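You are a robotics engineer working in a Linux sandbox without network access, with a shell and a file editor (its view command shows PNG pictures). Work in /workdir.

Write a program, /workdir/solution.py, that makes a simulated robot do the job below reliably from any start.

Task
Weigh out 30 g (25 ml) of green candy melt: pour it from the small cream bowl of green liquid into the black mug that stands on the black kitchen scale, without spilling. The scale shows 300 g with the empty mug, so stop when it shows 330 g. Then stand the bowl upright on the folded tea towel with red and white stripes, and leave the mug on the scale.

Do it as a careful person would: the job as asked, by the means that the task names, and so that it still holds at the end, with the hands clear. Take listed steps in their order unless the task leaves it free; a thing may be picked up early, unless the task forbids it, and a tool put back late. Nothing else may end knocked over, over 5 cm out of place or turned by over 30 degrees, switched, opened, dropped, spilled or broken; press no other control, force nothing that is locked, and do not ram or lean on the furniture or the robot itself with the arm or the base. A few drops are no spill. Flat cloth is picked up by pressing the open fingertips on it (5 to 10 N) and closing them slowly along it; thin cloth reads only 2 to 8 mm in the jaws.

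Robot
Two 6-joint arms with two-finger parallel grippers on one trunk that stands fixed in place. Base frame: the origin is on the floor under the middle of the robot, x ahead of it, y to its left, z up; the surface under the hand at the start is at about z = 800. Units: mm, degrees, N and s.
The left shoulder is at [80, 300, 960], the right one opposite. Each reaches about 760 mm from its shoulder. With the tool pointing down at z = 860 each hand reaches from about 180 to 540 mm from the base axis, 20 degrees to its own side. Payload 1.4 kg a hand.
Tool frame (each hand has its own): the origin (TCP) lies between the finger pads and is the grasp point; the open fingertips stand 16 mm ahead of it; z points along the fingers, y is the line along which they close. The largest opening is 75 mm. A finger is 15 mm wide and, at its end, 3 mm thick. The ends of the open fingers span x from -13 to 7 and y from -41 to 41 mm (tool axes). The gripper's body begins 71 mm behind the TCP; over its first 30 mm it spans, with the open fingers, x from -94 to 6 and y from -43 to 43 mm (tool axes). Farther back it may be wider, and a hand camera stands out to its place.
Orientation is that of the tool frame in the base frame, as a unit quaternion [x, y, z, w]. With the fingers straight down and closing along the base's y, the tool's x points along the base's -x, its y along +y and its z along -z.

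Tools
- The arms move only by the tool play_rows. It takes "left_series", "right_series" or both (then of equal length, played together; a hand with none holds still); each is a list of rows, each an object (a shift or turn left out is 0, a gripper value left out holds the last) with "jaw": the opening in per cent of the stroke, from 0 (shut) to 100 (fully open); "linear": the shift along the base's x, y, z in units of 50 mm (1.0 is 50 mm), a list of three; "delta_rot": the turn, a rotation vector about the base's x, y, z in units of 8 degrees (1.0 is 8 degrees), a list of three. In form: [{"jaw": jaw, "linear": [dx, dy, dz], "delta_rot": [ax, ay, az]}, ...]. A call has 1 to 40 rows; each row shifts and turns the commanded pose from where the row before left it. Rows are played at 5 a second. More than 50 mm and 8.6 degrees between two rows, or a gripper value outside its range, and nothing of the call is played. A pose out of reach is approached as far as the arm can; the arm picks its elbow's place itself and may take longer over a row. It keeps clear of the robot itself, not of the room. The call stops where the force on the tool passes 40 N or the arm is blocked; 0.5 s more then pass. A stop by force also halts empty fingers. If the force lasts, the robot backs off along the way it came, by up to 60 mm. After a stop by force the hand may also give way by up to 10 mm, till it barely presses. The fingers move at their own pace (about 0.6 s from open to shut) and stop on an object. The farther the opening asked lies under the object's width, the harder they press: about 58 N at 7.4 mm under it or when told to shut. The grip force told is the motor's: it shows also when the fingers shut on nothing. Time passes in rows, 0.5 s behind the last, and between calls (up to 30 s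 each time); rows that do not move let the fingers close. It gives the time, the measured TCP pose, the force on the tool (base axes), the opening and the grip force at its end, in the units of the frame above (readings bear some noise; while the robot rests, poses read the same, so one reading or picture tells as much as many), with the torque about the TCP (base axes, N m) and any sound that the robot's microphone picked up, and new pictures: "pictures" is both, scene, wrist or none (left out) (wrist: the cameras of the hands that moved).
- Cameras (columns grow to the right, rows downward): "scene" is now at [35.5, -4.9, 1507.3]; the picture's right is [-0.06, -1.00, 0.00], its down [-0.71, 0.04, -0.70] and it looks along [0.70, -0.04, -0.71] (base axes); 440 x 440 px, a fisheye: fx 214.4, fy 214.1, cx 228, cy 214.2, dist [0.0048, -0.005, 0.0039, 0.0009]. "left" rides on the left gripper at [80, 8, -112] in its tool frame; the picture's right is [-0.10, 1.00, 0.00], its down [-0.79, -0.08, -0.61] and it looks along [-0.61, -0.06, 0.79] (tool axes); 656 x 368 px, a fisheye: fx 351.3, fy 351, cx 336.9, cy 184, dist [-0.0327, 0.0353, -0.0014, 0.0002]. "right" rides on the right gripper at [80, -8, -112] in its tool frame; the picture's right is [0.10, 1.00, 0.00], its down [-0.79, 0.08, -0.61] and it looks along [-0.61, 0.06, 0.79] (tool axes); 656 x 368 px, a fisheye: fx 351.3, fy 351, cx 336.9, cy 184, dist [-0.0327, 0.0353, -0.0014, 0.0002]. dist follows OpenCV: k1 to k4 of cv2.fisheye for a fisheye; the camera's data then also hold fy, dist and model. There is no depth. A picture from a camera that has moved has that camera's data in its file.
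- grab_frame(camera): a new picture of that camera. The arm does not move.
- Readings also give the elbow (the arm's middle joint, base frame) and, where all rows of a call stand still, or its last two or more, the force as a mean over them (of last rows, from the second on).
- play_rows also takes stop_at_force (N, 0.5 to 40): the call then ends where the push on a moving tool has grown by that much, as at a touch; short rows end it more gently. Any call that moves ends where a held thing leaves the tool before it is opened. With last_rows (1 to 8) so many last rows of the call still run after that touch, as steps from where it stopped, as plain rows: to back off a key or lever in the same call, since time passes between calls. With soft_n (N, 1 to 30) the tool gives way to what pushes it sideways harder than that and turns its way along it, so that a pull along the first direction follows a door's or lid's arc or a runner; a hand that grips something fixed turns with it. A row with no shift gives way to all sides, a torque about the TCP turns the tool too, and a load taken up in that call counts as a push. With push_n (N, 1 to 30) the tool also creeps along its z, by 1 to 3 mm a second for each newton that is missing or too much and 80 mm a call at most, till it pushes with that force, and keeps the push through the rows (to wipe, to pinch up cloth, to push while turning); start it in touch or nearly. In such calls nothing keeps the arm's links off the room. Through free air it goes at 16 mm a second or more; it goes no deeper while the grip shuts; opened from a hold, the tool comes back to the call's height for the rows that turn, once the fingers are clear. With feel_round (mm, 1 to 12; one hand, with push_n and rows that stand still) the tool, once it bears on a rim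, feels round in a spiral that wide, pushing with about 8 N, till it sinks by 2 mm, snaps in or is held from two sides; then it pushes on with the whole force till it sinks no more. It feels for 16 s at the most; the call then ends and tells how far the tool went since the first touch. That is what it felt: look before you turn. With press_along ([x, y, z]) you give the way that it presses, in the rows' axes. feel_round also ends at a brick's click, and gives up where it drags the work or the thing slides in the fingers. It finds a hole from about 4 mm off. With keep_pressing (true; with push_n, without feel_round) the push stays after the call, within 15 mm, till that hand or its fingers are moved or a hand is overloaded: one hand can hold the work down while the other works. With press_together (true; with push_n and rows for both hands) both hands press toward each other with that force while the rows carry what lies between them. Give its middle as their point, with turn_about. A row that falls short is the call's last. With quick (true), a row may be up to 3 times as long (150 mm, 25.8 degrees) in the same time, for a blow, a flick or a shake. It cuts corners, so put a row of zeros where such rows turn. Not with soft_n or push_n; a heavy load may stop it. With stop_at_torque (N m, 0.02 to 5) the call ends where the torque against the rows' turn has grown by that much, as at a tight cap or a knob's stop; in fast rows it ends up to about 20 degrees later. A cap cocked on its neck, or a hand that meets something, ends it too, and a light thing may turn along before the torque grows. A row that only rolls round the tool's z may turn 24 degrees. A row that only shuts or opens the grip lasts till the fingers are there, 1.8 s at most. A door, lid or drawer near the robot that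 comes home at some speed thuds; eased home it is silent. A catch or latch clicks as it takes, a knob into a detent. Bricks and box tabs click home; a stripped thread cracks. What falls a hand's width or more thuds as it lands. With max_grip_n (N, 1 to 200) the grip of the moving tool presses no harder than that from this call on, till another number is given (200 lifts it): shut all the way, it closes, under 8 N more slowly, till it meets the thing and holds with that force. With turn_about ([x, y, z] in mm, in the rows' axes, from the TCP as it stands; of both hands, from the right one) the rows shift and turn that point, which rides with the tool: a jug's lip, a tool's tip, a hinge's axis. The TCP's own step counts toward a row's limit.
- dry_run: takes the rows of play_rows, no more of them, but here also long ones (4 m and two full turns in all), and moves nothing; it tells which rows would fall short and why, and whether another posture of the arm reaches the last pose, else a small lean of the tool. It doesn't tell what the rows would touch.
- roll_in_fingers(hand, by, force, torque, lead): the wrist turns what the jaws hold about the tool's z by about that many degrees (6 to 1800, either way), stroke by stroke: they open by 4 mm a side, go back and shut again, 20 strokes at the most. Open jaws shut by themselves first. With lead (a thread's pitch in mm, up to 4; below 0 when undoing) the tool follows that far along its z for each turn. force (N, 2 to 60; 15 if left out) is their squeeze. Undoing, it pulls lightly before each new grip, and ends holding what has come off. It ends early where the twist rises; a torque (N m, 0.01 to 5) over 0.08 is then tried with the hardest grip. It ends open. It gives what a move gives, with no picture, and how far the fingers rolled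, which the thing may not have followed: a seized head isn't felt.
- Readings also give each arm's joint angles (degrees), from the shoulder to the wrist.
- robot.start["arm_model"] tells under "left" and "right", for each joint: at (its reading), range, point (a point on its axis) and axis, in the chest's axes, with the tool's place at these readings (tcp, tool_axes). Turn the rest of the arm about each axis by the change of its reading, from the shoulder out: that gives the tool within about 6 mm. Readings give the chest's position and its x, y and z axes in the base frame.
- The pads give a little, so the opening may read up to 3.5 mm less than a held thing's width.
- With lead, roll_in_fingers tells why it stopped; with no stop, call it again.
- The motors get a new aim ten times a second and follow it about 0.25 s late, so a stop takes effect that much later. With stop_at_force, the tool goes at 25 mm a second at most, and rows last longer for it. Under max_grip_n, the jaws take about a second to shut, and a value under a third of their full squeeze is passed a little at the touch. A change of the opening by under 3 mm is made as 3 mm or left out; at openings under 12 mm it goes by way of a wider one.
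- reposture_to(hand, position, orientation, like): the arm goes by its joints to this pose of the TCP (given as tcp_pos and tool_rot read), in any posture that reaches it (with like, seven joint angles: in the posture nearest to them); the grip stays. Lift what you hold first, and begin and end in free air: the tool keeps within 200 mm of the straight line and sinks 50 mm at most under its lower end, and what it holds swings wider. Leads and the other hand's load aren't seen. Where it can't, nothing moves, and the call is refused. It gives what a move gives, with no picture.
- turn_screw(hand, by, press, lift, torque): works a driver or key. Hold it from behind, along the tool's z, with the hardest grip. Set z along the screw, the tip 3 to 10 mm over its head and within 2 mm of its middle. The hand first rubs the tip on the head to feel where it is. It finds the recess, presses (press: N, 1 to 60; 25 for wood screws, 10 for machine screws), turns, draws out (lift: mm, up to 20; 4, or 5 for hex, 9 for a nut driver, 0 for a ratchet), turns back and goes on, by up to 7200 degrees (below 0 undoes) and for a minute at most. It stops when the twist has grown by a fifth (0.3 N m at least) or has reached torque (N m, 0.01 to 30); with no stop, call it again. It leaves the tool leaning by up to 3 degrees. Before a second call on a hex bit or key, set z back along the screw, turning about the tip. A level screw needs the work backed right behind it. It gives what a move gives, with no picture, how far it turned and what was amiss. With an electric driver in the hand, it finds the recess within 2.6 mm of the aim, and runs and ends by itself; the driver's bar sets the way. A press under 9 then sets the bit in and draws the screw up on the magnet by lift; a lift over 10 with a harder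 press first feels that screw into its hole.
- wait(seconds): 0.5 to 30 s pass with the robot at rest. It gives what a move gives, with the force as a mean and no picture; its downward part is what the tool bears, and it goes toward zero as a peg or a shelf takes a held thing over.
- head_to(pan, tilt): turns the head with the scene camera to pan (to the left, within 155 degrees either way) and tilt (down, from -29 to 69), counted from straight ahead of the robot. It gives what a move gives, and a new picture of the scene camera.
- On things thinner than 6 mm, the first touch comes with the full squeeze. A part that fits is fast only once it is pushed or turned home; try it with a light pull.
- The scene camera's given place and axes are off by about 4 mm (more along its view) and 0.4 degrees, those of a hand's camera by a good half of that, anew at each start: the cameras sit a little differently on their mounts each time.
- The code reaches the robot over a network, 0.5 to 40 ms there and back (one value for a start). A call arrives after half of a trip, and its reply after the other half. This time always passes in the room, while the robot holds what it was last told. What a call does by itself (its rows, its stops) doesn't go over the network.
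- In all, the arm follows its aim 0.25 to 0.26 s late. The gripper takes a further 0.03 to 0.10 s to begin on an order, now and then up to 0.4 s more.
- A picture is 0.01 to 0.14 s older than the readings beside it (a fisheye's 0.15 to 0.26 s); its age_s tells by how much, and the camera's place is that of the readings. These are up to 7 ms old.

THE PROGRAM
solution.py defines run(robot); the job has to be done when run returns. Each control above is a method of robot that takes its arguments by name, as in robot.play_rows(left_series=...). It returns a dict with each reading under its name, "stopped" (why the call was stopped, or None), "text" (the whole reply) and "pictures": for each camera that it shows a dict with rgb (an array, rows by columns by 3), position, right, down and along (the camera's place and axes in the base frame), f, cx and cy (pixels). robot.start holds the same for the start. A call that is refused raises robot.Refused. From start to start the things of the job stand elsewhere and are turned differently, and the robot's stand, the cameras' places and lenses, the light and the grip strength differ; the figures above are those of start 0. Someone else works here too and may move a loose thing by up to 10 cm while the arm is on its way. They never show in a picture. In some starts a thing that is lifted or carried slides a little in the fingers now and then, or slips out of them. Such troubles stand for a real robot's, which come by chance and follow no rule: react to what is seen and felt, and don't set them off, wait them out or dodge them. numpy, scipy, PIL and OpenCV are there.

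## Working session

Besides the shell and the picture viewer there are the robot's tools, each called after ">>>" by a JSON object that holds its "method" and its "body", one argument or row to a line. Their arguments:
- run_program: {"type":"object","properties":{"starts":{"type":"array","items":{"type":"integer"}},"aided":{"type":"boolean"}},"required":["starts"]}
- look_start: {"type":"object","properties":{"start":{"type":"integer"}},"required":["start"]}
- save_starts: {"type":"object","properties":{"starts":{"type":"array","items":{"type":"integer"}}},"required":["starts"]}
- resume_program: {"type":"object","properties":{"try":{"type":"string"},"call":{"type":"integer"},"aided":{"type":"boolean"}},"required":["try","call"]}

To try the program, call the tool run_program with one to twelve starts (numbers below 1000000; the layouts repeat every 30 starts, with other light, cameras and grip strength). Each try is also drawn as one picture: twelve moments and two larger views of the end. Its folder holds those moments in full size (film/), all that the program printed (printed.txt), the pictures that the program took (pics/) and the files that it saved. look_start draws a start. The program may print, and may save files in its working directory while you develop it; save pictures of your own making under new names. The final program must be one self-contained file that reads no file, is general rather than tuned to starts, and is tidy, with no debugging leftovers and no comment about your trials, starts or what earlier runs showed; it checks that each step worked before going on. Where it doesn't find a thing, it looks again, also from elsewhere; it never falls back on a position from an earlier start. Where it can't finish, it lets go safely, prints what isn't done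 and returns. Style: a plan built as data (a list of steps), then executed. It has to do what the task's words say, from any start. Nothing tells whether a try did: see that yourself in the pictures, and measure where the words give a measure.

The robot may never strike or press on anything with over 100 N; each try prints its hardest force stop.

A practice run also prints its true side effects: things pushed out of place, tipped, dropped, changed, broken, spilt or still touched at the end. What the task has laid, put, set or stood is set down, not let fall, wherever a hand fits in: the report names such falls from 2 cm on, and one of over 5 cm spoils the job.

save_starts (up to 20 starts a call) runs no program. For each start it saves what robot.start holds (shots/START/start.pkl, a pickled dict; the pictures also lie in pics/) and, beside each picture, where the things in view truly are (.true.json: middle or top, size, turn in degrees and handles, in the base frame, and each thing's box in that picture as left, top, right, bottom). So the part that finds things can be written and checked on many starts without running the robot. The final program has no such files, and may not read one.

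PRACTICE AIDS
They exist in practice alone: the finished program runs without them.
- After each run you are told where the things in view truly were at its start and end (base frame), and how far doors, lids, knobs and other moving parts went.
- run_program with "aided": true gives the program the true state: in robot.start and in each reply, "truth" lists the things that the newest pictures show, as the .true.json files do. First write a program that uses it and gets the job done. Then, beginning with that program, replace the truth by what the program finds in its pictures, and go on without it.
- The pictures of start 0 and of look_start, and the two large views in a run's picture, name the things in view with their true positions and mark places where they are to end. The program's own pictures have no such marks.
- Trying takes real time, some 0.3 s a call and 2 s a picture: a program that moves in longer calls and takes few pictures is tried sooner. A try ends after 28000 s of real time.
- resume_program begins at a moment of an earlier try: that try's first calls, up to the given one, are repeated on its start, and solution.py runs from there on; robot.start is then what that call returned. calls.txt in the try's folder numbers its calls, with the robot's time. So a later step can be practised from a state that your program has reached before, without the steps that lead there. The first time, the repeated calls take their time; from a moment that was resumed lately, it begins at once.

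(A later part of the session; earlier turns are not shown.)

View /workdir/v/s0.png

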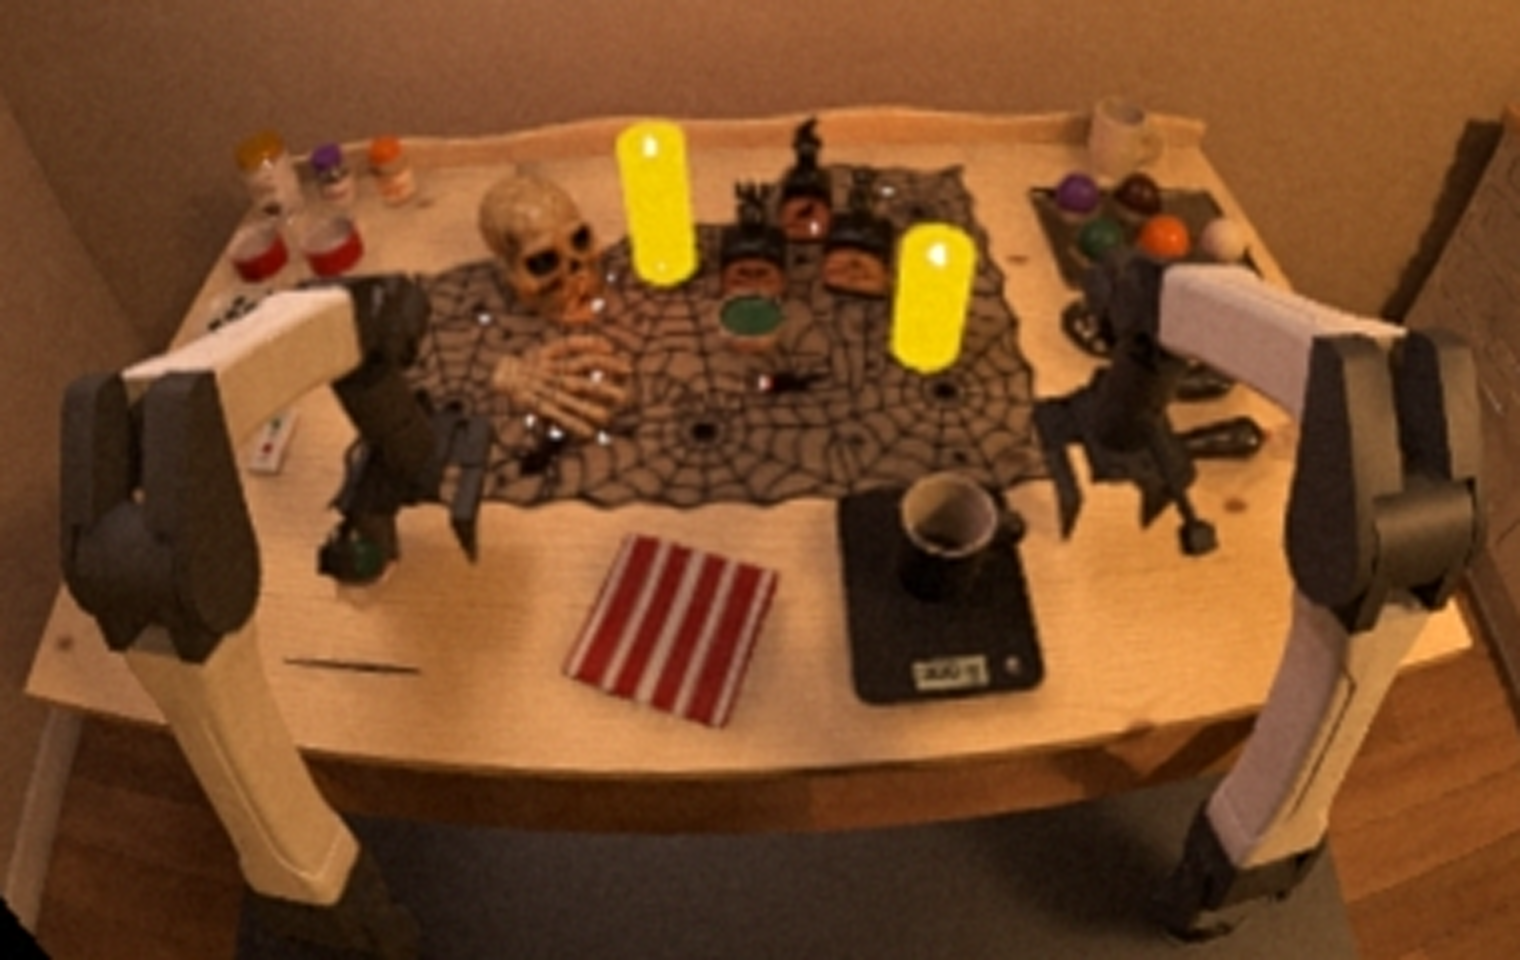

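View /workdir/v/m.png

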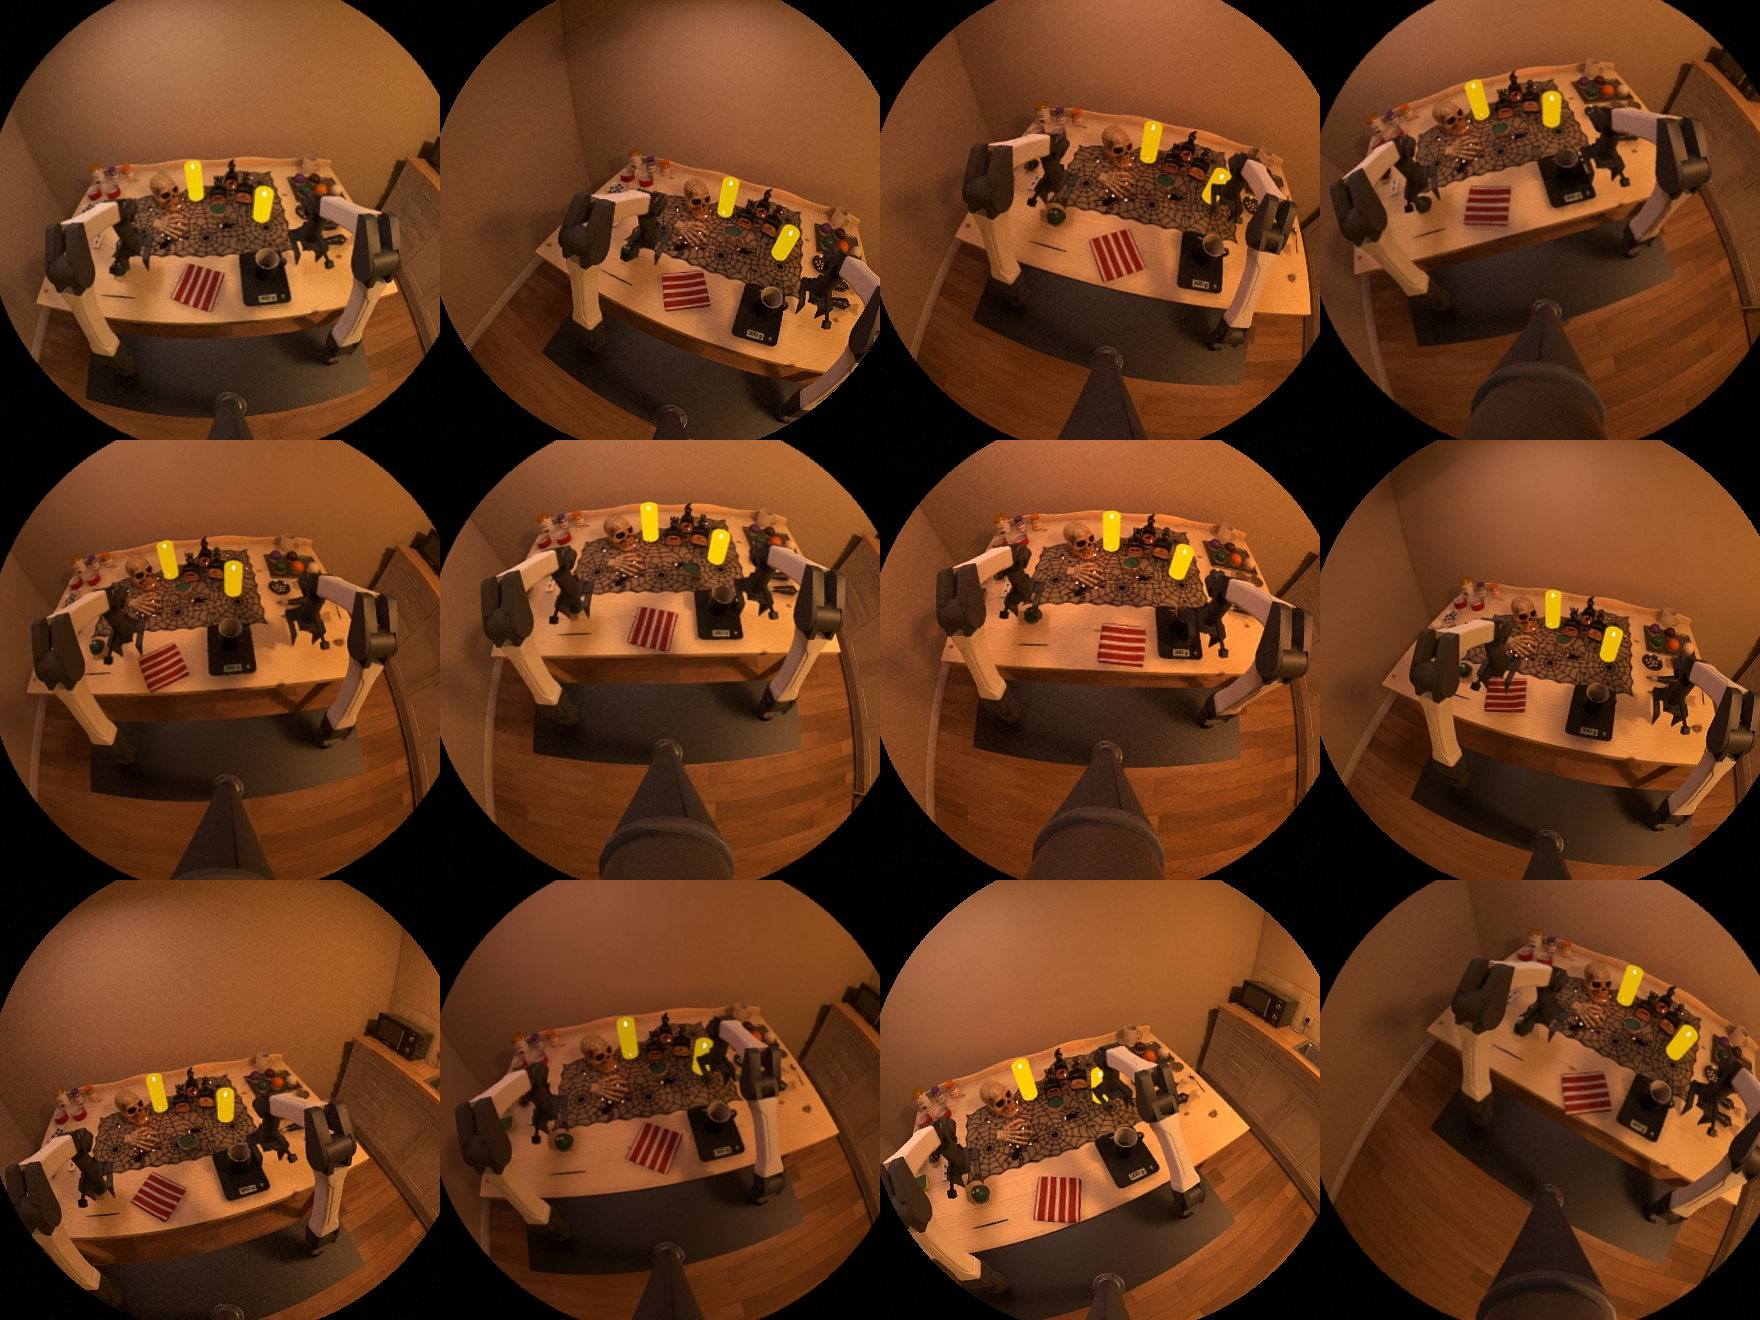

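```bash
cd /workdir; mkdir -p dev; cat > dev/base.py <<'E'
import math
import time
import cv2
import numpy as np
from scipy.optimize import least_squares
from scipy.spatial.transform import Rotation as Rot

UP = np.array([0.0, 0.0, 1.0])

def unit(v):
    v = np.asarray(v, float)
    return v / np.linalg.norm(v)

def turn(axis, deg):
    x, y, z = unit(axis)
    k = np.array([[0, -z, y], [z, 0, -x], [-y, x, 0]])
    a = math.radians(deg)
    return np.eye(3) + math.sin(a) * k + (1 - math.cos(a)) * k @ k

def rotvec(R):
    return np.degrees(Rot.from_matrix(R).as_rotvec())

def from_rotvec(v):
    return Rot.from_rotvec(np.radians(v)).as_matrix()

class Kin:
    LIVE = [0, 1, 3, 4, 5, 6]
    def __init__(self, start, hand):
        m = start["arm_model"][hand]
        C = np.array(start["chest axes"], float).T
        o = np.array(start["chest position"], float)
        self.at = np.array(m["at"])[self.LIVE]
        self.lo, self.hi = np.array(m["range"])[self.LIVE].T
        self.point = np.array(m["point"])[self.LIVE] @ C.T + o
        self.axis = np.array(m["axis"])[self.LIVE] @ C.T
        self.axis /= np.linalg.norm(self.axis, axis=1)[:, None]
        self.p0 = C @ np.array(m["tcp"]) + o
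        self.R0 = Rot.from_matrix(C @ np.array(m["tool_axes"]).T).as_matrix()
    def chain(self, q):
        R, t = np.eye(3), np.zeros(3)
        pts, axes = [], []
        for i in range(6):
            pts.append(R @ self.point[i] + t)
            axes.append(R @ self.axis[i])
            J = turn(self.axis[i], q[i] - self.at[i])
            t = t + R @ (self.point[i] - J @ self.point[i])
            R = R @ J
        return R @ self.p0 + t, R @ self.R0, np.array(pts), np.array(axes)
    def fk(self, q):
        return self.chain(q)[:2]
    def ik(self, p, R, q=None, n=40):
        q = self.at.copy() if q is None else np.array(q, float)
        for _ in range(n):
            pc, Rc, pts, axes = self.chain(q)
            e = np.r_[p - pc, 200 * np.radians(rotvec(R @ Rc.T))]
            if np.linalg.norm(e) < 0.05:
                break
            J = np.vstack([np.cross(axes, pc - pts).T, 200 * axes.T])
            dq = np.degrees(J.T @ np.linalg.solve(J @ J.T + 25 * np.eye(6), e))
            q = np.clip(q + dq * min(1, 20 / max(np.abs(dq).max(), 1e-9)), self.lo, self.hi)
        return q, float(np.linalg.norm(e))

class Cam:
    def __init__(self, pic):
        self.rgb = pic.get("rgb")
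        self.p = np.array(pic["position"], float)
        self.R = Rot.from_matrix(np.array([pic["right"], pic["down"], pic["along"]], float).T).as_matrix()
        self.f = np.array([pic["f"], pic.get("fy", pic["f"])], float)
        self.c = np.array([pic["cx"], pic["cy"]], float)
        self.k = np.array(pic.get("dist", np.zeros(4)), float)
    def warp(self, t):
        s = t * t
        k = self.k
        return t * (1 + s * (k[0] + s * (k[1] + s * (k[2] + s * k[3]))))
    def project(self, P):
        v = (np.asarray(P, float) - self.p) @ self.R
        r = np.hypot(v[..., 0], v[..., 1]) + 1e-12
        d = self.warp(np.arctan2(r, v[..., 2]))
        return v[..., :2] * (d / r)[..., None] * self.f + self.c
    def rays(self, uv):
        m = (np.asarray(uv, float) - self.c) / self.f
        d = np.hypot(m[..., 0], m[..., 1]) + 1e-12
        t = d.copy()
        for _ in range(8):
            t = t - (self.warp(t) - d)
        v = np.concatenate([m * (np.sin(t) / d)[..., None], np.cos(t)[..., None]], -1)
        return v @ self.R.T
    def on_level(self, uv, z):
        r = self.rays(uv)
        return self.p + r * ((z - self.p[2]) / r[..., 2])[..., None]

def tool_frame(yaw, pitch, roll):
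    """yaw about base z, pitch forward from straight down, roll about the tool's z."""
    R0 = np.diag([-1.0, 1.0, -1.0])
    return turn(UP, yaw) @ turn([0, 1, 0], -pitch) @ R0 @ turn(UP, roll)
E
cat > dev/mv.py <<'E'
import pickle
np.set_printoptions(precision=2, suppress=True, linewidth=160)
class Bot:
    def __init__(self, robot):
        self.r = robot; self.last = robot.start; self.n = 0
        self.cmd = {h: self.pose(h) for h in ("left", "right")}
    def pose(self, h):
        return np.array(self.last[h + "_tcp_pos"], float), Rot.from_quat(self.last[h + "_tool_rot"]).as_matrix()
    def go(self, speed=25, w=5, jaw=None, extra=0, **kw):
        tg = {h: kw.pop(h) for h in ("left", "right") if h in kw}
        n = 1
        for h, (p, R) in tg.items():
            p0, R0 = self.cmd[h]
            n = max(n, math.ceil(np.linalg.norm(p - p0) / speed), math.ceil(np.linalg.norm(rotvec(R @ R0.T)) / w))
        ser = {}
        for h, (p, R) in tg.items():
            p0, R0 = self.cmd[h]
            row = {"linear": list((np.array(p) - p0) / n / 50), "delta_rot": list(rotvec(R @ R0.T) / n / 8)}
            if jaw is not None: row["jaw"] = jaw
            ser[h + "_series"] = [row] * n + [{}] * extra
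            self.cmd[h] = (np.array(p, float), R)
        tot = n + extra
        for i in range(0, tot, 40):
            k = dict(kw)
            if i + 40 < tot: k.pop("pictures", None)
            self.last = self.r.play_rows(**{s: v[i:i + 40] for s, v in ser.items()}, **k)
        for h in tg:
            p, R = self.pose(h)
            print(h, "t", self.last["clock"], "p", p, "err", p - self.cmd[h][0], "rot err", rotvec(R @ self.cmd[h][1].T), "q", self.last[h + "_joint angles"], "F", self.last[h + "_force"], "w", self.last[h + "_width"], self.last["stopped"])
        self.save()
        return self.last
    def save(self, rep=None):
        rep = rep or self.last
        if rep.get("pictures"):
            pickle.dump(dict(rep), open(f"rep{self.n:03d}.pkl", "wb")); print("saved", self.n); self.n += 1
E
cat > dev/e1.py <<'E'
def run(robot):
    b = Bot(robot)
    T = {t["name"]: t for t in robot.start["truth"]} if isinstance(robot.start["truth"], list) else robot.start["truth"]
    print(type(robot.start["truth"]), dir(robot))
    bowl = np.array(T["small bowl"]["centre"]); sc = np.array(T["kitchen scale"]["centre"])
    b.go(left=([398, 298, 1000], tool_frame(0, 0, 0)), right=([397, -300, 1000], tool_frame(0, 0, 0)))
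    print(b.last["text"])
    r = robot.head_to(pan=0, tilt=50); b.save(r)
    yaw = math.degrees(math.atan2(bowl[1] - 300, bowl[0] - 60))
    d = turn(UP, yaw) @ [1, 0, 0]
    b.go(left=(bowl - 110 * d + [0, 0, 90], tool_frame(yaw, 35, 0)), right=(sc + [-110, 0, 70], tool_frame(20, 0, 0)), pictures="both")
    b.go(left=(bowl - 90 * d + [0, 0, 50], tool_frame(yaw, 45, 0)), pictures="wrist")
    b.go(left=(bowl - 75 * d + [0, 0, 25], tool_frame(yaw, 50, 0)), pictures="both")
    b.go(left=(bowl - 110 * d + [0, 0, 90], tool_frame(yaw, 45, 0)))
    b.go(left=(bowl - 90 * d + [0, 0, 70], tool_frame(yaw, 45, 90)), pictures="both")
    print(b.last["text"])
    b.go(left=(bowl - 90 * d + [0, 0, 70], tool_frame(yaw, 45, 0)))
    b.go(left=(bowl - 90 * d + [0, 0, 70], tool_frame(yaw, 45, -90)), pictures="both")
E
cat dev/base.py dev/mv.py dev/e1.py > solution.py
```

```text
(no output)
```

>>> {"method": "run_program", "body": {
  "starts": [0],
  "aided": true
}}

```text
start 0: the program ran to its end; ended at 21 s after 9 calls; force stops 0; side effects: none; picture: runs/003_start0/film.png
truly, at the start (base frame, mm): small bowl middle [723.0, 9.0, 820.0], turned -175.0 degrees; mug middle [403.0, -168.0, 865.0], turned -90.0 degrees; folded tea towel middle [365.0, 89.0, 808.0], turned -110.0 degrees; right eye of the bomb middle [424.0, 393.0, 866.0], turned -136.0 degrees; left eye of the bomb middle [422.0, 411.0, 866.0], turned -99.0 degrees; chocolate bomb with eyes middle [426.0, 403.0, 833.0], turned -110.0 degrees; paper case of the bomb with eyes middle [425.0, 400.0, 814.0], turned -90.0 degrees; food brush middle [315.0, 400.0, 803.0], turned -90.0 degrees; kitchen scale tare button middle [299.0, -205.0, 819.0], slid to -0.0 (shut 0.0, open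 2.0); kitchen scale middle [385.0, -150.0, 809.0], turned -90.0 degrees; round piping nozzle middle [522.0, -394.0, 814.0], turned -4.0 degrees; round-tip piping bag middle [519.0, -488.0, 820.0]; grass piping nozzle middle [601.0, -394.0, 814.0], turned -177.0 degrees; skeleton hand ornament middle [648.0, 218.0, 821.0], turned -90.0 degrees; grass-tip piping bag middle [602.0, -488.0, 821.0]; short flameless candle middle [698.0, -188.0, 875.0], turned -50.0 degrees
truly, at the end (base frame, mm): small bowl middle [723.0, 9.0, 820.0], turned -175.0 degrees; mug middle [403.0, -168.0, 865.0], turned -90.0 degrees; folded tea towel middle [365.0, 89.0, 808.0], turned -110.0 degrees; kitchen scale tare button middle [299.0, -205.0, 819.0], slid to -0.0 (shut 0.0, open 2.0); kitchen scale middle [385.0, -150.0, 809.0], turned -90.0 degrees; string lights middle [761.0, 78.0, 810.0]; lace cloth middle [786.0, 80.0, 800.0], its own corners [[488.0, 480.0, 800.0], [488.0, -320.0, 800.0], [1085.0, -320.0, 800.0], [1085.0, 480.0, 800.0]], 100% lying open; skeleton hand ornament middle [648.0, 218.0, 821.0], turned -90.0 degrees; potion bottle middle [809.0, 3.0, 858.0], turned -95.0 degrees; bat stopper middle [809.0, 3.0, 934.0], turned -95.0 degrees; tall flameless candle middle [859.0, 115.0, 895.0], turned -90.0 degrees; potion bottle middle [806.0, -122.0, 864.0], turned -108.0 degrees; short flameless candle middle [698.0, -188.0, 875.0], turned -50.0 degrees; skull stopper middle [806.0, -122.0, 945.0], turned -108.0 degrees; resin skull middle [834.0, 262.0, 875.0], turned -50.0 degrees; potion bottle middle [907.0, -66.0, 869.0], turned -98.0 degrees
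truly, parts that move: kitchen scale tare button slides from 0 (shut) to 2 (open) mm: -0 at the start, -0 to -0 on the way, -0 at the end
 [-0.02, -0.06, -0.04]
right_width: 75.0
right_grasp_force: 0.0
right_joint angles: [0.2, 24.9, 0.0, 70.7, 85.1, 90.1, -0.1]
right_elbow: [190.9, -298.9, 1198.9]
left joints allow a turn about the tool's z of: [120.0, -120.0]
right joints allow a turn about the tool's z of: [120.0, -120.0]
chest position: [0.1, 0.0, 960.2]
chest axes: [[1.0, 0.0, 0.0], [0.0, 1.0, 0.0], [0.0, 0.0, 1.0]]
head pan, tilt: [-3.5, 45.6]
saved 0
left t 5.9 p [612.8  62.4 907.8] err [-9.48  9.19 -2.2 ] rot err [0.12 1.66 1.  ] q [23.2, 69.2, 0.0, 16.3, 61.1, 89.9, 0.7] F [-1.2, 1.5, -0.7] w 75.0 None
right t 5.9 p [ 278.1 -151.2  881.8] err [ 3.1 -1.2  2.8] rot err [ 0.36 -0.05  0.15] q [32.2, 11.5, 0.0, 114.7, 53.6, 89.8, 12.1] F [2.6, 0.7, 2.0] w 75.0 None
saved 1
left t 6.8 p [632.5  53.7 860.7] err [-8.09  8.53 -9.3 ] rot err [0.6  2.43 0.88] q [23.2, 57.6, 0.0, 54.0, 25.8, 89.9, 0.6] F [12.3, -5.7, 1.0] w 75.0 None
saved 2
left t 7.8 p [648.7  47.2 856.1] err [-5.62  8.06 11.1 ] rot err [-0.12  0.45  0.69] q [23.2, 56.8, 0.0, 60.7, 12.9, 90.0, 0.4] F [7.1, -3.0, 1.0] w 75.0 None
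saved 3
left t 8.9 p [613.1  60.8 904.2] err [-9.18  7.59 -5.8 ] rot err [0.4  1.58 0.63] q [23.3, 48.7, 0.0, 60.7, 27.1, 90.0, 0.4] F [0.0, 0.2, -1.7] w 75.0 None
left t 13.0 p [631.9  53.4 882.5] err [-8.69  8.23 -7.5 ] rot err [0.7  0.93 1.4 ] q [28.5, 49.0, 0.0, 72.7, 14.6, 94.5, -85.6] F [6.1, -3.3, -1.2] w 75.0 None
saved 4
clock: 13.0
left_tcp_pos: [631.9, 53.4, 882.5]
left_tool_rot: [0.771, 0.516, 0.21, 0.309]
left_force: [6.1, -3.3, -1.2]
left_torque: [0.0, 0.05, 0.02]
left_width: 75.0
left_grasp_force: 0.1
left_joint angles: [28.5, 49.0, 0.0, 72.7, 14.6, 94.5, -85.6]
left_elbow: [253.0, 194.9, 1132.8]
right_tcp_pos: [277.5, -151.4, 881.6]
right_tool_rot: [-0.175, 0.985, 0.002, 0.001]
right_force: [0.1, -0.2, 1.4]
right_torque: [0.01, 0.03, 0.02]
right_width: 75.0
right_grasp_force: 0.1
right_joint angles: [32.2, 11.5, 0.0, 114.8, 53.6, 89.8, 12.1]
right_elbow: [122.0, -260.9, 1219.1]
left joints allow a turn about the tool's z of: [30.0, -210.0]
chest position: [0.1, 0.0, 960.2]
chest axes: [[1.0, 0.0, 0.0], [0.0, 1.0, 0.0], [0.0, 0.0, 1.0]]
head pan, tilt: [-0.1, 50.1]
left t 17.2 p [633.3  50.3 898.5] err [-7.29  5.13  8.5 ] rot err [0.29 0.4  0.29] q [23.6, 55.0, 0.0, 51.2, 29.3, 90.2, 0.1] F [3.3, -1.1, 1.8] w 75.0 None
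left t 21.4 p [632.   51.1 882.7] err [-8.59  5.93 -7.3 ] rot err [-0.24  1.38 -0.65] q [18.2, 49.3, 0.0, 72.2, 14.9, 85.1, 86.1] F [2.9, -0.7, -0.6] w 75.0 None
saved 5
```

```bash
cd /workdir; ls -R runs/003_start0 | head -60; head -12 runs/003_start0/printed.txt; cat runs/003_start0/calls.txt
```

```text
runs/003_start0:
calls.txt
film
film.png
pics
printed.txt
rep000.pkl
rep001.pkl
rep002.pkl
rep003.pkl
rep004.pkl
rep005.pkl
solution.py

runs/003_start0/film:
00_0s.png
01_3s.png
02_3s.png
03_6s.png
04_6s.png
05_8s.png
06_8s.png
07_13s.png
08_13s.png
09_21s.png
10_21s.png
11_21s.png

runs/003_start0/pics:
000_left.json
000_left.png
000_right.json
000_right.png
000_scene.json
000_scene.png
002_scene.json
002_scene.png
003_left.json
003_left.png
003_right.json
003_right.png
003_scene.json
003_scene.png
004_left.json
004_left.png
005_left.json
005_left.png
005_scene.json
005_scene.png
007_left.json
007_left.png
007_scene.json
007_scene.png
009_left.json
009_left.png
009_scene.json
009_scene.png
<class 'list'> ['Refused', '__class__', '__delattr__', '__dict__', '__dir__', '__doc__', '__eq__', '__firstlineno__', '__format__', '__ge__', '__getattr__', '__getattribute__', '__getstate__', '__gt__', '__hash__', '__init__', '__init_subclass__', '__le__', '__lt__', '__module__', '__ne__', '__new__', '__reduce__', '__reduce_ex__', '__repr__', '__setattr__', '__sizeof__', '__static_attributes__', '__str__', '__subclasshook__', '__weakref__', '_answer', '_n', 'start']
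left t 1.5 p [396.6 298.  997. ] err [-1.4  0.  -3. ] rot err [-0.23  0.11 -0.11] q [0.2, 25.0, 0.0, 70.1, 85.0, 89.8, 0.2] F [-6.4, -0.2, -4.2] w 75.0 None
right t 1.5 p [ 393.7 -299.   995.9] err [-3.3  1.  -4.1] rot err [-0.11  0.69  0.34] q [0.2, 24.9, 0.0, 70.7, 85.1, 90.1, -0.1] F [-1.5, 0.5, -2.2] w 75.0 None
clock: 1.5
left_tcp_pos: [396.6, 298.0, 997.0]
left_tool_rot: [0.001, 1.0, -0.002, -0.001]
left_force: [-6.4, -0.2, -4.2]
left_torque: [-0.07, -0.05, 0.0]
left_width: 75.0
left_grasp_force: 0.0
left_joint angles: [0.2, 25.0, 0.0, 70.1, 85.0, 89.8, 0.2]
left_elbow: [191.9, 299.1, 1199.1]
1 1.5 s play_rows
2 2.6 s head_to
3 5.9 s play_rows
4 6.8 s play_rows
5 7.8 s play_rows
6 8.9 s play_rows
7 13.0 s play_rows
8 17.2 s play_rows
9 21.4 s play_rows
```

```bash
cd /workdir; cat > dev/mont.py <<'E'
import sys, cv2, numpy as np
# usage: mont.py out cols scale files...
out, cols, sc = sys.argv[1], int(sys.argv[2]), float(sys.argv[3])
ims=[cv2.imread(f) for f in sys.argv[4:]]
h=max(i.shape[0] for i in ims); w=max(i.shape[1] for i in ims)
ims=[cv2.copyMakeBorder(i,0,h-i.shape[0],0,w-i.shape[1],cv2.BORDER_CONSTANT) for i in ims]
for i,f in zip(ims,sys.argv[4:]): cv2.putText(i,'/'.join(f.split('/')[-3:])[:60],(2,10),0,0.4,(255,255,255),1)
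while len(ims)%cols: ims.append(ims[0]*0)
m=np.vstack([np.hstack(ims[i:i+cols]) for i in range(0,len(ims),cols)])
cv2.imwrite(out,cv2.resize(m,None,fx=sc,fy=sc,interpolation=cv2.INTER_AREA if sc<1 else cv2.INTER_CUBIC))
E
P=runs/003_start0/pics; python3 dev/mont.py v/m.png 2 1 $P/003_left.png $P/003_right.png $P/004_left.png $P/005_left.png $P/007_left.png $P/009_left.png
```

```text
(no output)
```

View /workdir/v/m.png

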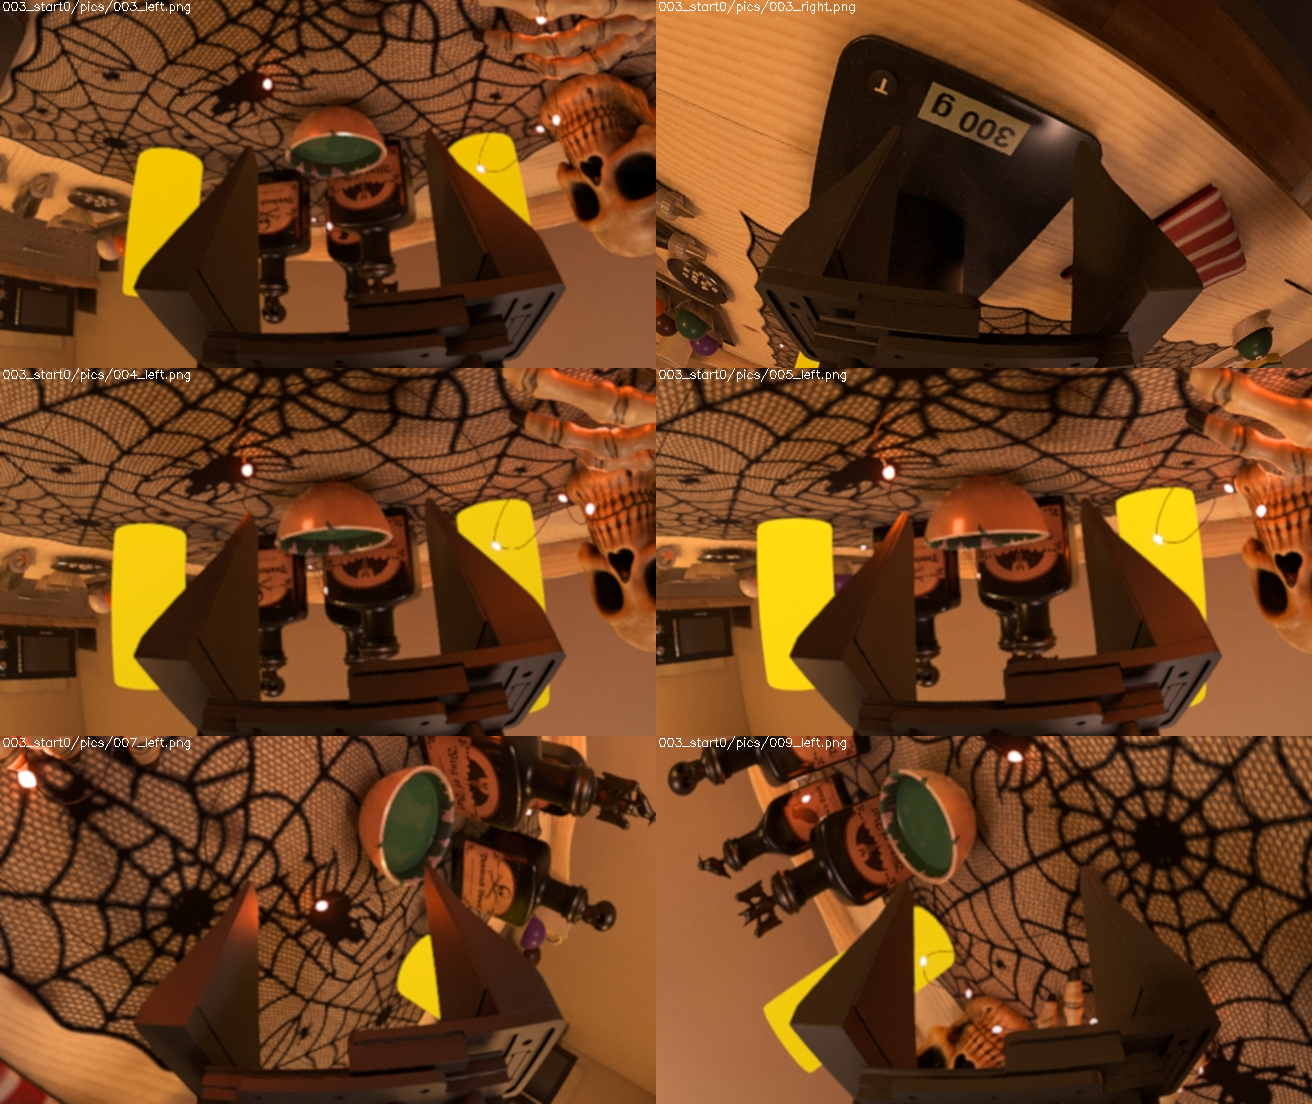

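```bash
cd /workdir; cat > /tmp/a.py <<'E'
import cv2, numpy as np
P='runs/003_start0/pics/'
a=cv2.imread(P+'005_left.png')[90:210,250:410][::-1,::-1]
b=cv2.imread(P+'007_left.png')[15:175,345:465]; b=np.rot90(b,1)
c=cv2.imread(P+'003_left.png')[85:205,255:415][::-1,::-1]
d=cv2.imread(P+'009_left.png')[10:170,210:330]; d=np.rot90(d,-1)
m=np.vstack([np.hstack([a,b]),np.hstack([c,d])])
m=(255*(m/255.)**0.7).astype(np.uint8)
cv2.imwrite('v/m.png',cv2.resize(m,None,fx=4,fy=4,interpolation=cv2.INTER_CUBIC))
E
python3 /tmp/a.py
```

```text
(no output)
```

View /workdir/v/m.png

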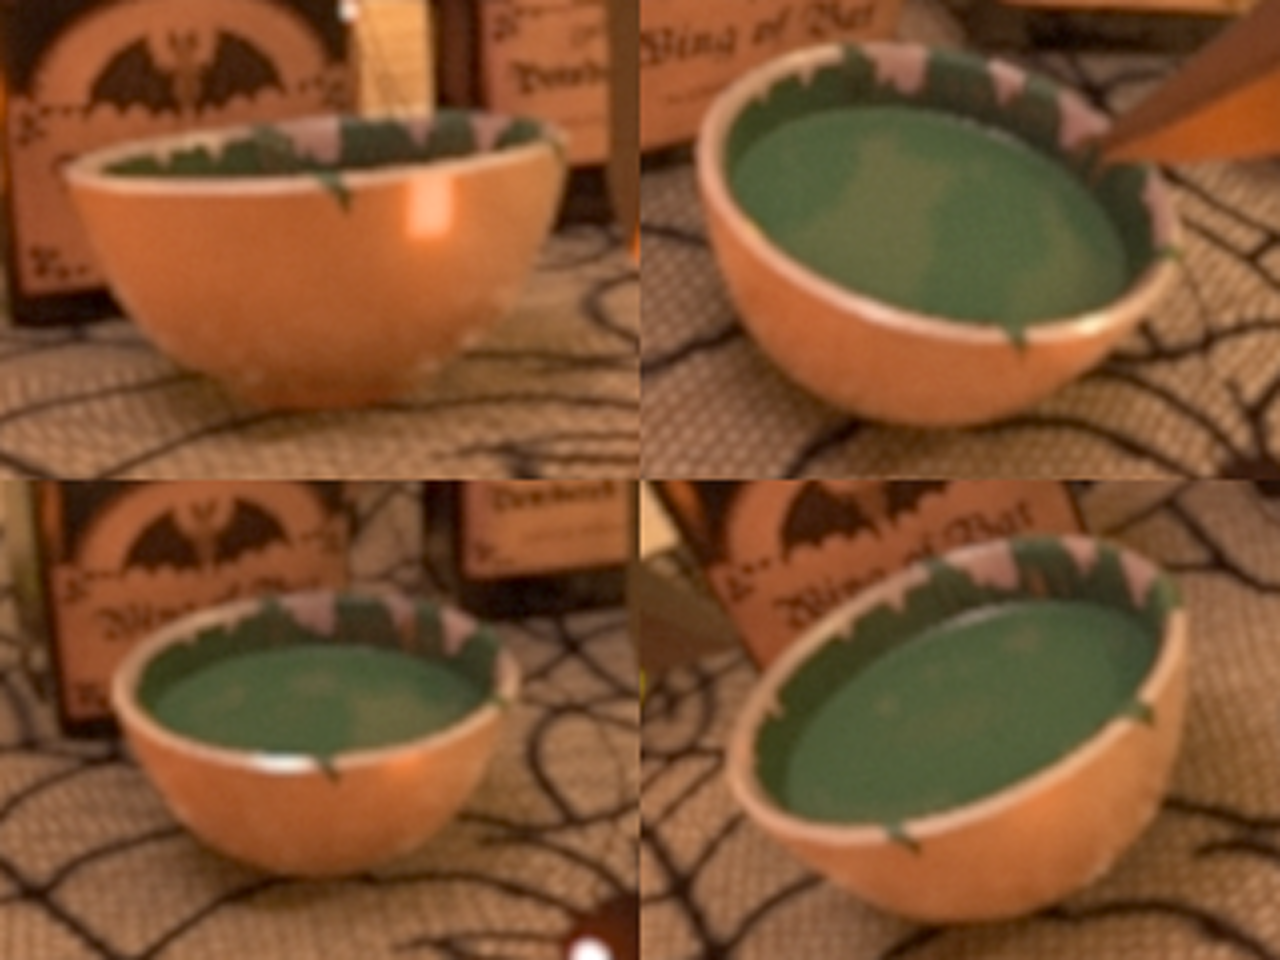

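View /workdir/runs/003_start0/film.png

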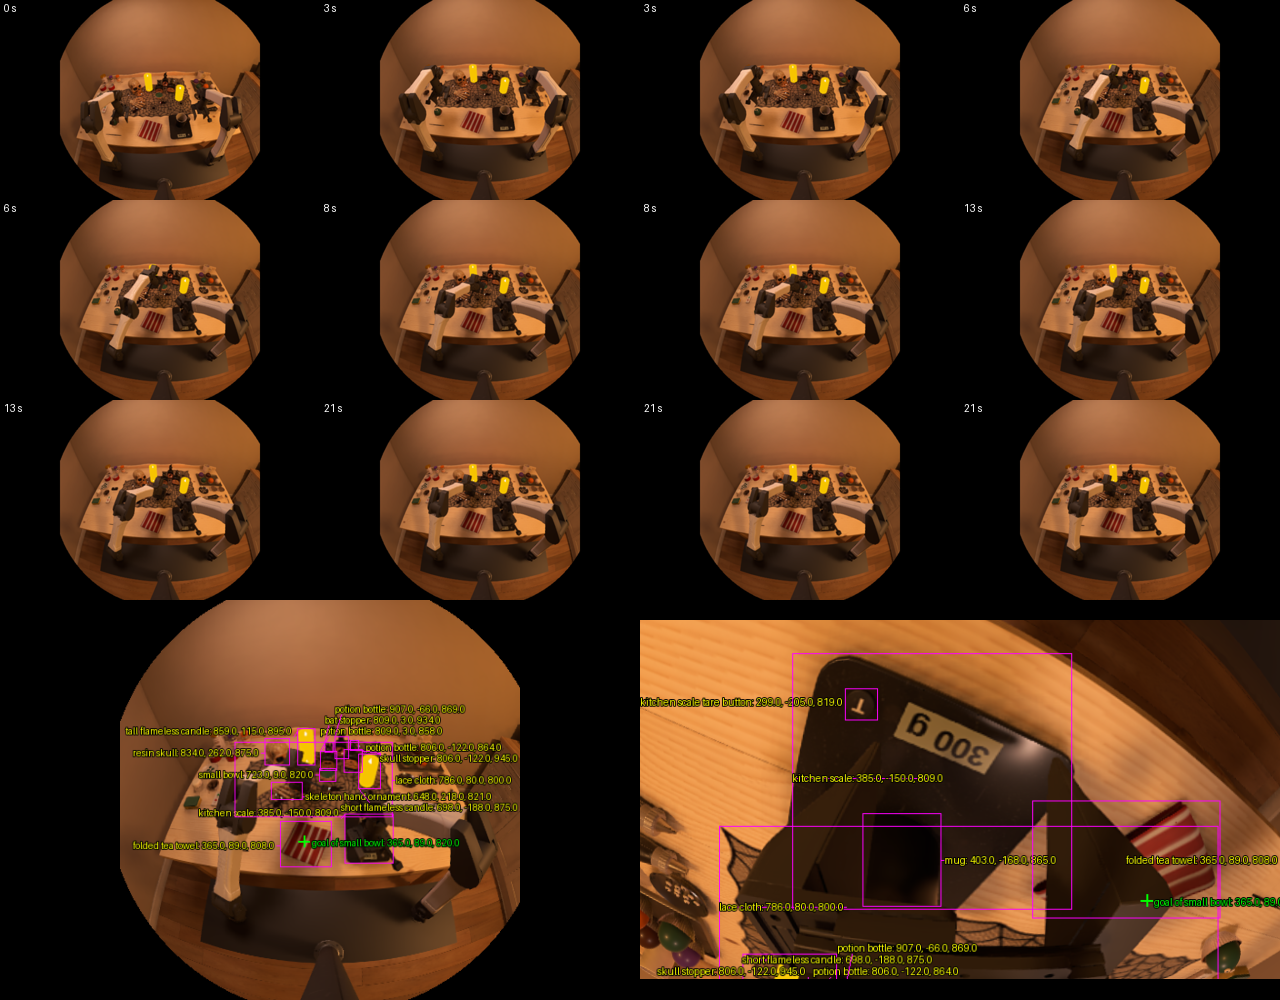

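```bash
cd /workdir; cat > dev/util.py <<'E'
import pickle, json, glob, sys
exec(open('/workdir/dev/base.py').read())
np.set_printoptions(precision=2, suppress=True, linewidth=170)
def shot(s): return pickle.load(open(f'/workdir/shots/{s}/start.pkl','rb'))
def truth(s):
    t={}
    for c in ['scene','left','right']:
        for x in json.load(open(f'/workdir/shots/{s}/pics/000_{c}.true.json'))['things']: t[x['name']]=x
    return t
def loadpic(f):
    d=json.load(open(f.replace('.png','.json'))); d['rgb']=cv2.imread(f)[...,::-1].copy(); return d
E
cat > /tmp/a.py <<'E'
exec(open('/workdir/dev/util.py').read())
def grasp(c, heading, side, alpha, beta=18):
    # side=+1: grasp point left of the heading
    off=math.degrees(math.atan2(math.cos(math.radians(alpha))*math.sin(math.radians(beta)),math.sin(math.radians(alpha))))
    et=turn(UP,heading+side*off)@[1,0,0]; er=side*np.cross(UP,et)
    b,a=math.radians(beta),math.radians(alpha)
    d=-math.cos(b)*UP-math.sin(b)*er; n=math.cos(b)*er-math.sin(b)*UP
    z=math.cos(a)*d+math.sin(a)*et; y=side*n; R=np.array([np.cross(y,z),y,z]).T
    tip=np.r_[c[:2],839]+39*er+11*d+6*et
    return tip-16*z,R
for s in range(30):
    st=shot(s); T=truth(s); c=np.array(T['small bowl']['centre']); o=f"{s:2d} {c[:2]} "
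    for h,sy in (('left',300),('right',-300)):
        k=Kin(st,h); hd=math.degrees(math.atan2(c[1]-sy,c[0]-60))
        for side in (1,-1):
            best=None
            for al in range(0,75,3):
                for dh in (0,-10,10):
                    p,R=grasp(c,hd+dh,side,al); q,e=k.ik(p+[0,0,15],R,[-hd*np.sign(sy),55,55,20,90,0])
                    if e<0.5 and q[2]>28: best=(al,dh,round((p+R@[80,0,-112])[2])); break
                if best: break
            o+=f" {h[0]}{side:+d} {str(best):16s}"
    print(o)
E
python3 /tmp/a.py
```

```text
 0 [723.   9.]  l+1 (54, 10, 839)    l-1 (54, -10, 839)   r+1 (57, 10, 831)    r-1 (57, -10, 831)  
 1 [710.  47.]  l+1 (45, 10, 861)    l-1 (45, -10, 861)   r+1 (60, 10, 824)    r-1 (60, -10, 824)  
 2 [650. -77.]  l+1 (48, 10, 853)    l-1 (48, -10, 853)   r+1 (0, 10, 950)     r-1 (0, -10, 950)   
 3 [691.  -7.]  l+1 (48, 10, 853)    l-1 (48, -10, 853)   r+1 (45, 10, 861)    r-1 (45, -10, 861)  
 4 [762. 140.]  l+1 (54, 10, 839)    l-1 (54, -10, 839)   r+1 None             r-1 None            
 5 [ 646. -113.]  l+1 (51, 10, 846)    l-1 (51, -10, 846)   r+1 (0, 0, 950)      r-1 (0, 0, 950)     
 6 [708. -76.]  l+1 (63, 10, 816)    l-1 (63, -10, 816)   r+1 (42, 10, 868)    r-1 (42, -10, 868)  
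 7 [765. 131.]  l+1 (54, 10, 839)    l-1 (54, -10, 839)   r+1 None             r-1 None            
 8 [619. -37.]  l+1 (33, 10, 889)    l-1 (33, -10, 889)   r+1 (0, 0, 950)      r-1 (0, 0, 950)     
 9 [653. -96.]  l+1 (51, 10, 846)    l-1 (51, -10, 846)   r+1 (0, 0, 950)      r-1 (0, 0, 950)     
10 [674. -85.]  l+1 (54, 10, 839)    l-1 (54, -10, 839)   r+1 (30, 10, 896)    r-1 (30, -10, 896)  
11 [690.  28.]  l+1 (42, 10, 868)    l-1 (42, -10, 868)   r+1 (51, 10, 846)    r-1 (51, -10, 846)  
12 [755.  48.]  l+1 (60, 10, 824)    l-1 (60, -10, 824)   r+1 None             r-1 None            
13 [691.   8.]  l+1 (45, 10, 861)    l-1 (45, -10, 861)   r+1 (48, 10, 853)    r-1 (48, -10, 853)  
14 [685.  58.]  l+1 (36, 10, 882)    l-1 (36, -10, 882)   r+1 (54, 10, 839)    r-1 (54, -10, 839)  
15 [ 587. -118.]  l+1 (39, 10, 875)    l-1 (39, -10, 875)   r+1 (0, 0, 950)      r-1 (0, 0, 950)     
16 [711. 107.]  l+1 (39, 10, 875)    l-1 (39, -10, 875)   r+1 (72, 10, 794)    r-1 (72, -10, 794)  
17 [614. -52.]  l+1 (33, 10, 889)    l-1 (33, -10, 889)   r+1 (0, 0, 950)      r-1 (0, 0, 950)     
18 [ 681. -119.]  l+1 (63, 10, 816)    l-1 (63, -10, 816)   r+1 (30, 10, 896)    r-1 (30, -10, 896)  
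19 [ 652. -100.]  l+1 (51, 10, 846)    l-1 (51, -10, 846)   r+1 (0, 0, 950)      r-1 (0, 0, 950)     
20 [741. -69.]  l+1 None             l-1 None             r+1 (54, 10, 839)    r-1 (54, -10, 839)  
21 [652. -64.]  l+1 (45, 10, 861)    l-1 (45, -10, 861)   r+1 (27, 10, 902)    r-1 (27, -10, 902)  
22 [612. -50.]  l+1 (33, 10, 889)    l-1 (33, -10, 889)   r+1 (0, 0, 950)      r-1 (0, 0, 950)     
23 [736. 156.]  l+1 (45, 10, 861)    l-1 (45, -10, 861)   r+1 None             r-1 None            
24 [707.  62.]  l+1 (42, 10, 868)    l-1 (42, -10, 868)   r+1 (60, 10, 824)    r-1 (60, -10, 824)  
25 [710. -46.]  l+1 (60, 10, 824)    l-1 (60, -10, 824)   r+1 (45, 10, 861)    r-1 (45, -10, 861)  
26 [595.  45.]  l+1 (0, 0, 950)      l-1 (0, 0, 950)      r+1 (0, 10, 950)     r-1 (0, -10, 950)   
27 [673.  61.]  l+1 (33, 10, 889)    l-1 (33, -10, 889)   r+1 (51, 10, 846)    r-1 (51, -10, 846)  
28 [709. -42.]  l+1 (57, 10, 831)    l-1 (57, -10, 831)   r+1 (45, 10, 861)    r-1 (45, -10, 861)  
29 [667.  72.]  l+1 (30, 10, 896)    l-1 (30, -10, 896)   r+1 (51, 10, 846)    r-1 (51, -10, 846)  
```

```bash
cd /workdir; cat > dev/e2.py <<'E'
def run(robot):
    b = Bot(robot)
    log = []
    b.go(left=([398, 298, 960], tool_frame(0, 0, 0)))
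    b.go(left=([600, 90, 940], tool_frame(-20, 50, 15)))
    r = robot.dry_run(left_series=[{"linear": [4, 0, 0]}]); print({k: v for k, v in r.items()})
    r = robot.dry_run(left_series=[{"linear": [0, 0, 0.5]}]); print({k: v for k, v in r.items()})
    def step(tag, lin=(0, 0, 0), rot=(0, 0, 0), n=1):
        r = robot.play_rows(left_series=[{"linear": [x / 50 / n for x in lin], "delta_rot": [x / 8 / n for x in rot]}] * n)
        log.append((tag, lin, rot, r["clock"], r["left_tcp_pos"], r["left_tool_rot"], r["left_joint angles"], r["left_force"]))
    for i in range(3): step("zero")
    for i in range(12): step("up", (0, 0, 2))
    for i in range(16): step("dn", (0, 0, -2))
    for i in range(3): step("zero")
    for i in range(8): step("y+", (0, 2, 0))
    for i in range(10): step("y-", (0, -2, 0))
    for i in range(12): step("rx+", rot=(0.4, -0.15, 0))
    for i in range(14): step("rx-", rot=(-0.4, 0.15, 0))
    r = robot.wait(seconds=3); log.append(("wait", 0, 0, r["clock"], r["left_tcp_pos"], r["left_tool_rot"], r["left_joint angles"], r["left_force"]))
    pickle.dump(log, open("log.pkl", "wb"))
E
cat dev/base.py dev/mv.py dev/e2.py > solution.py
```

```text
(no output)
```

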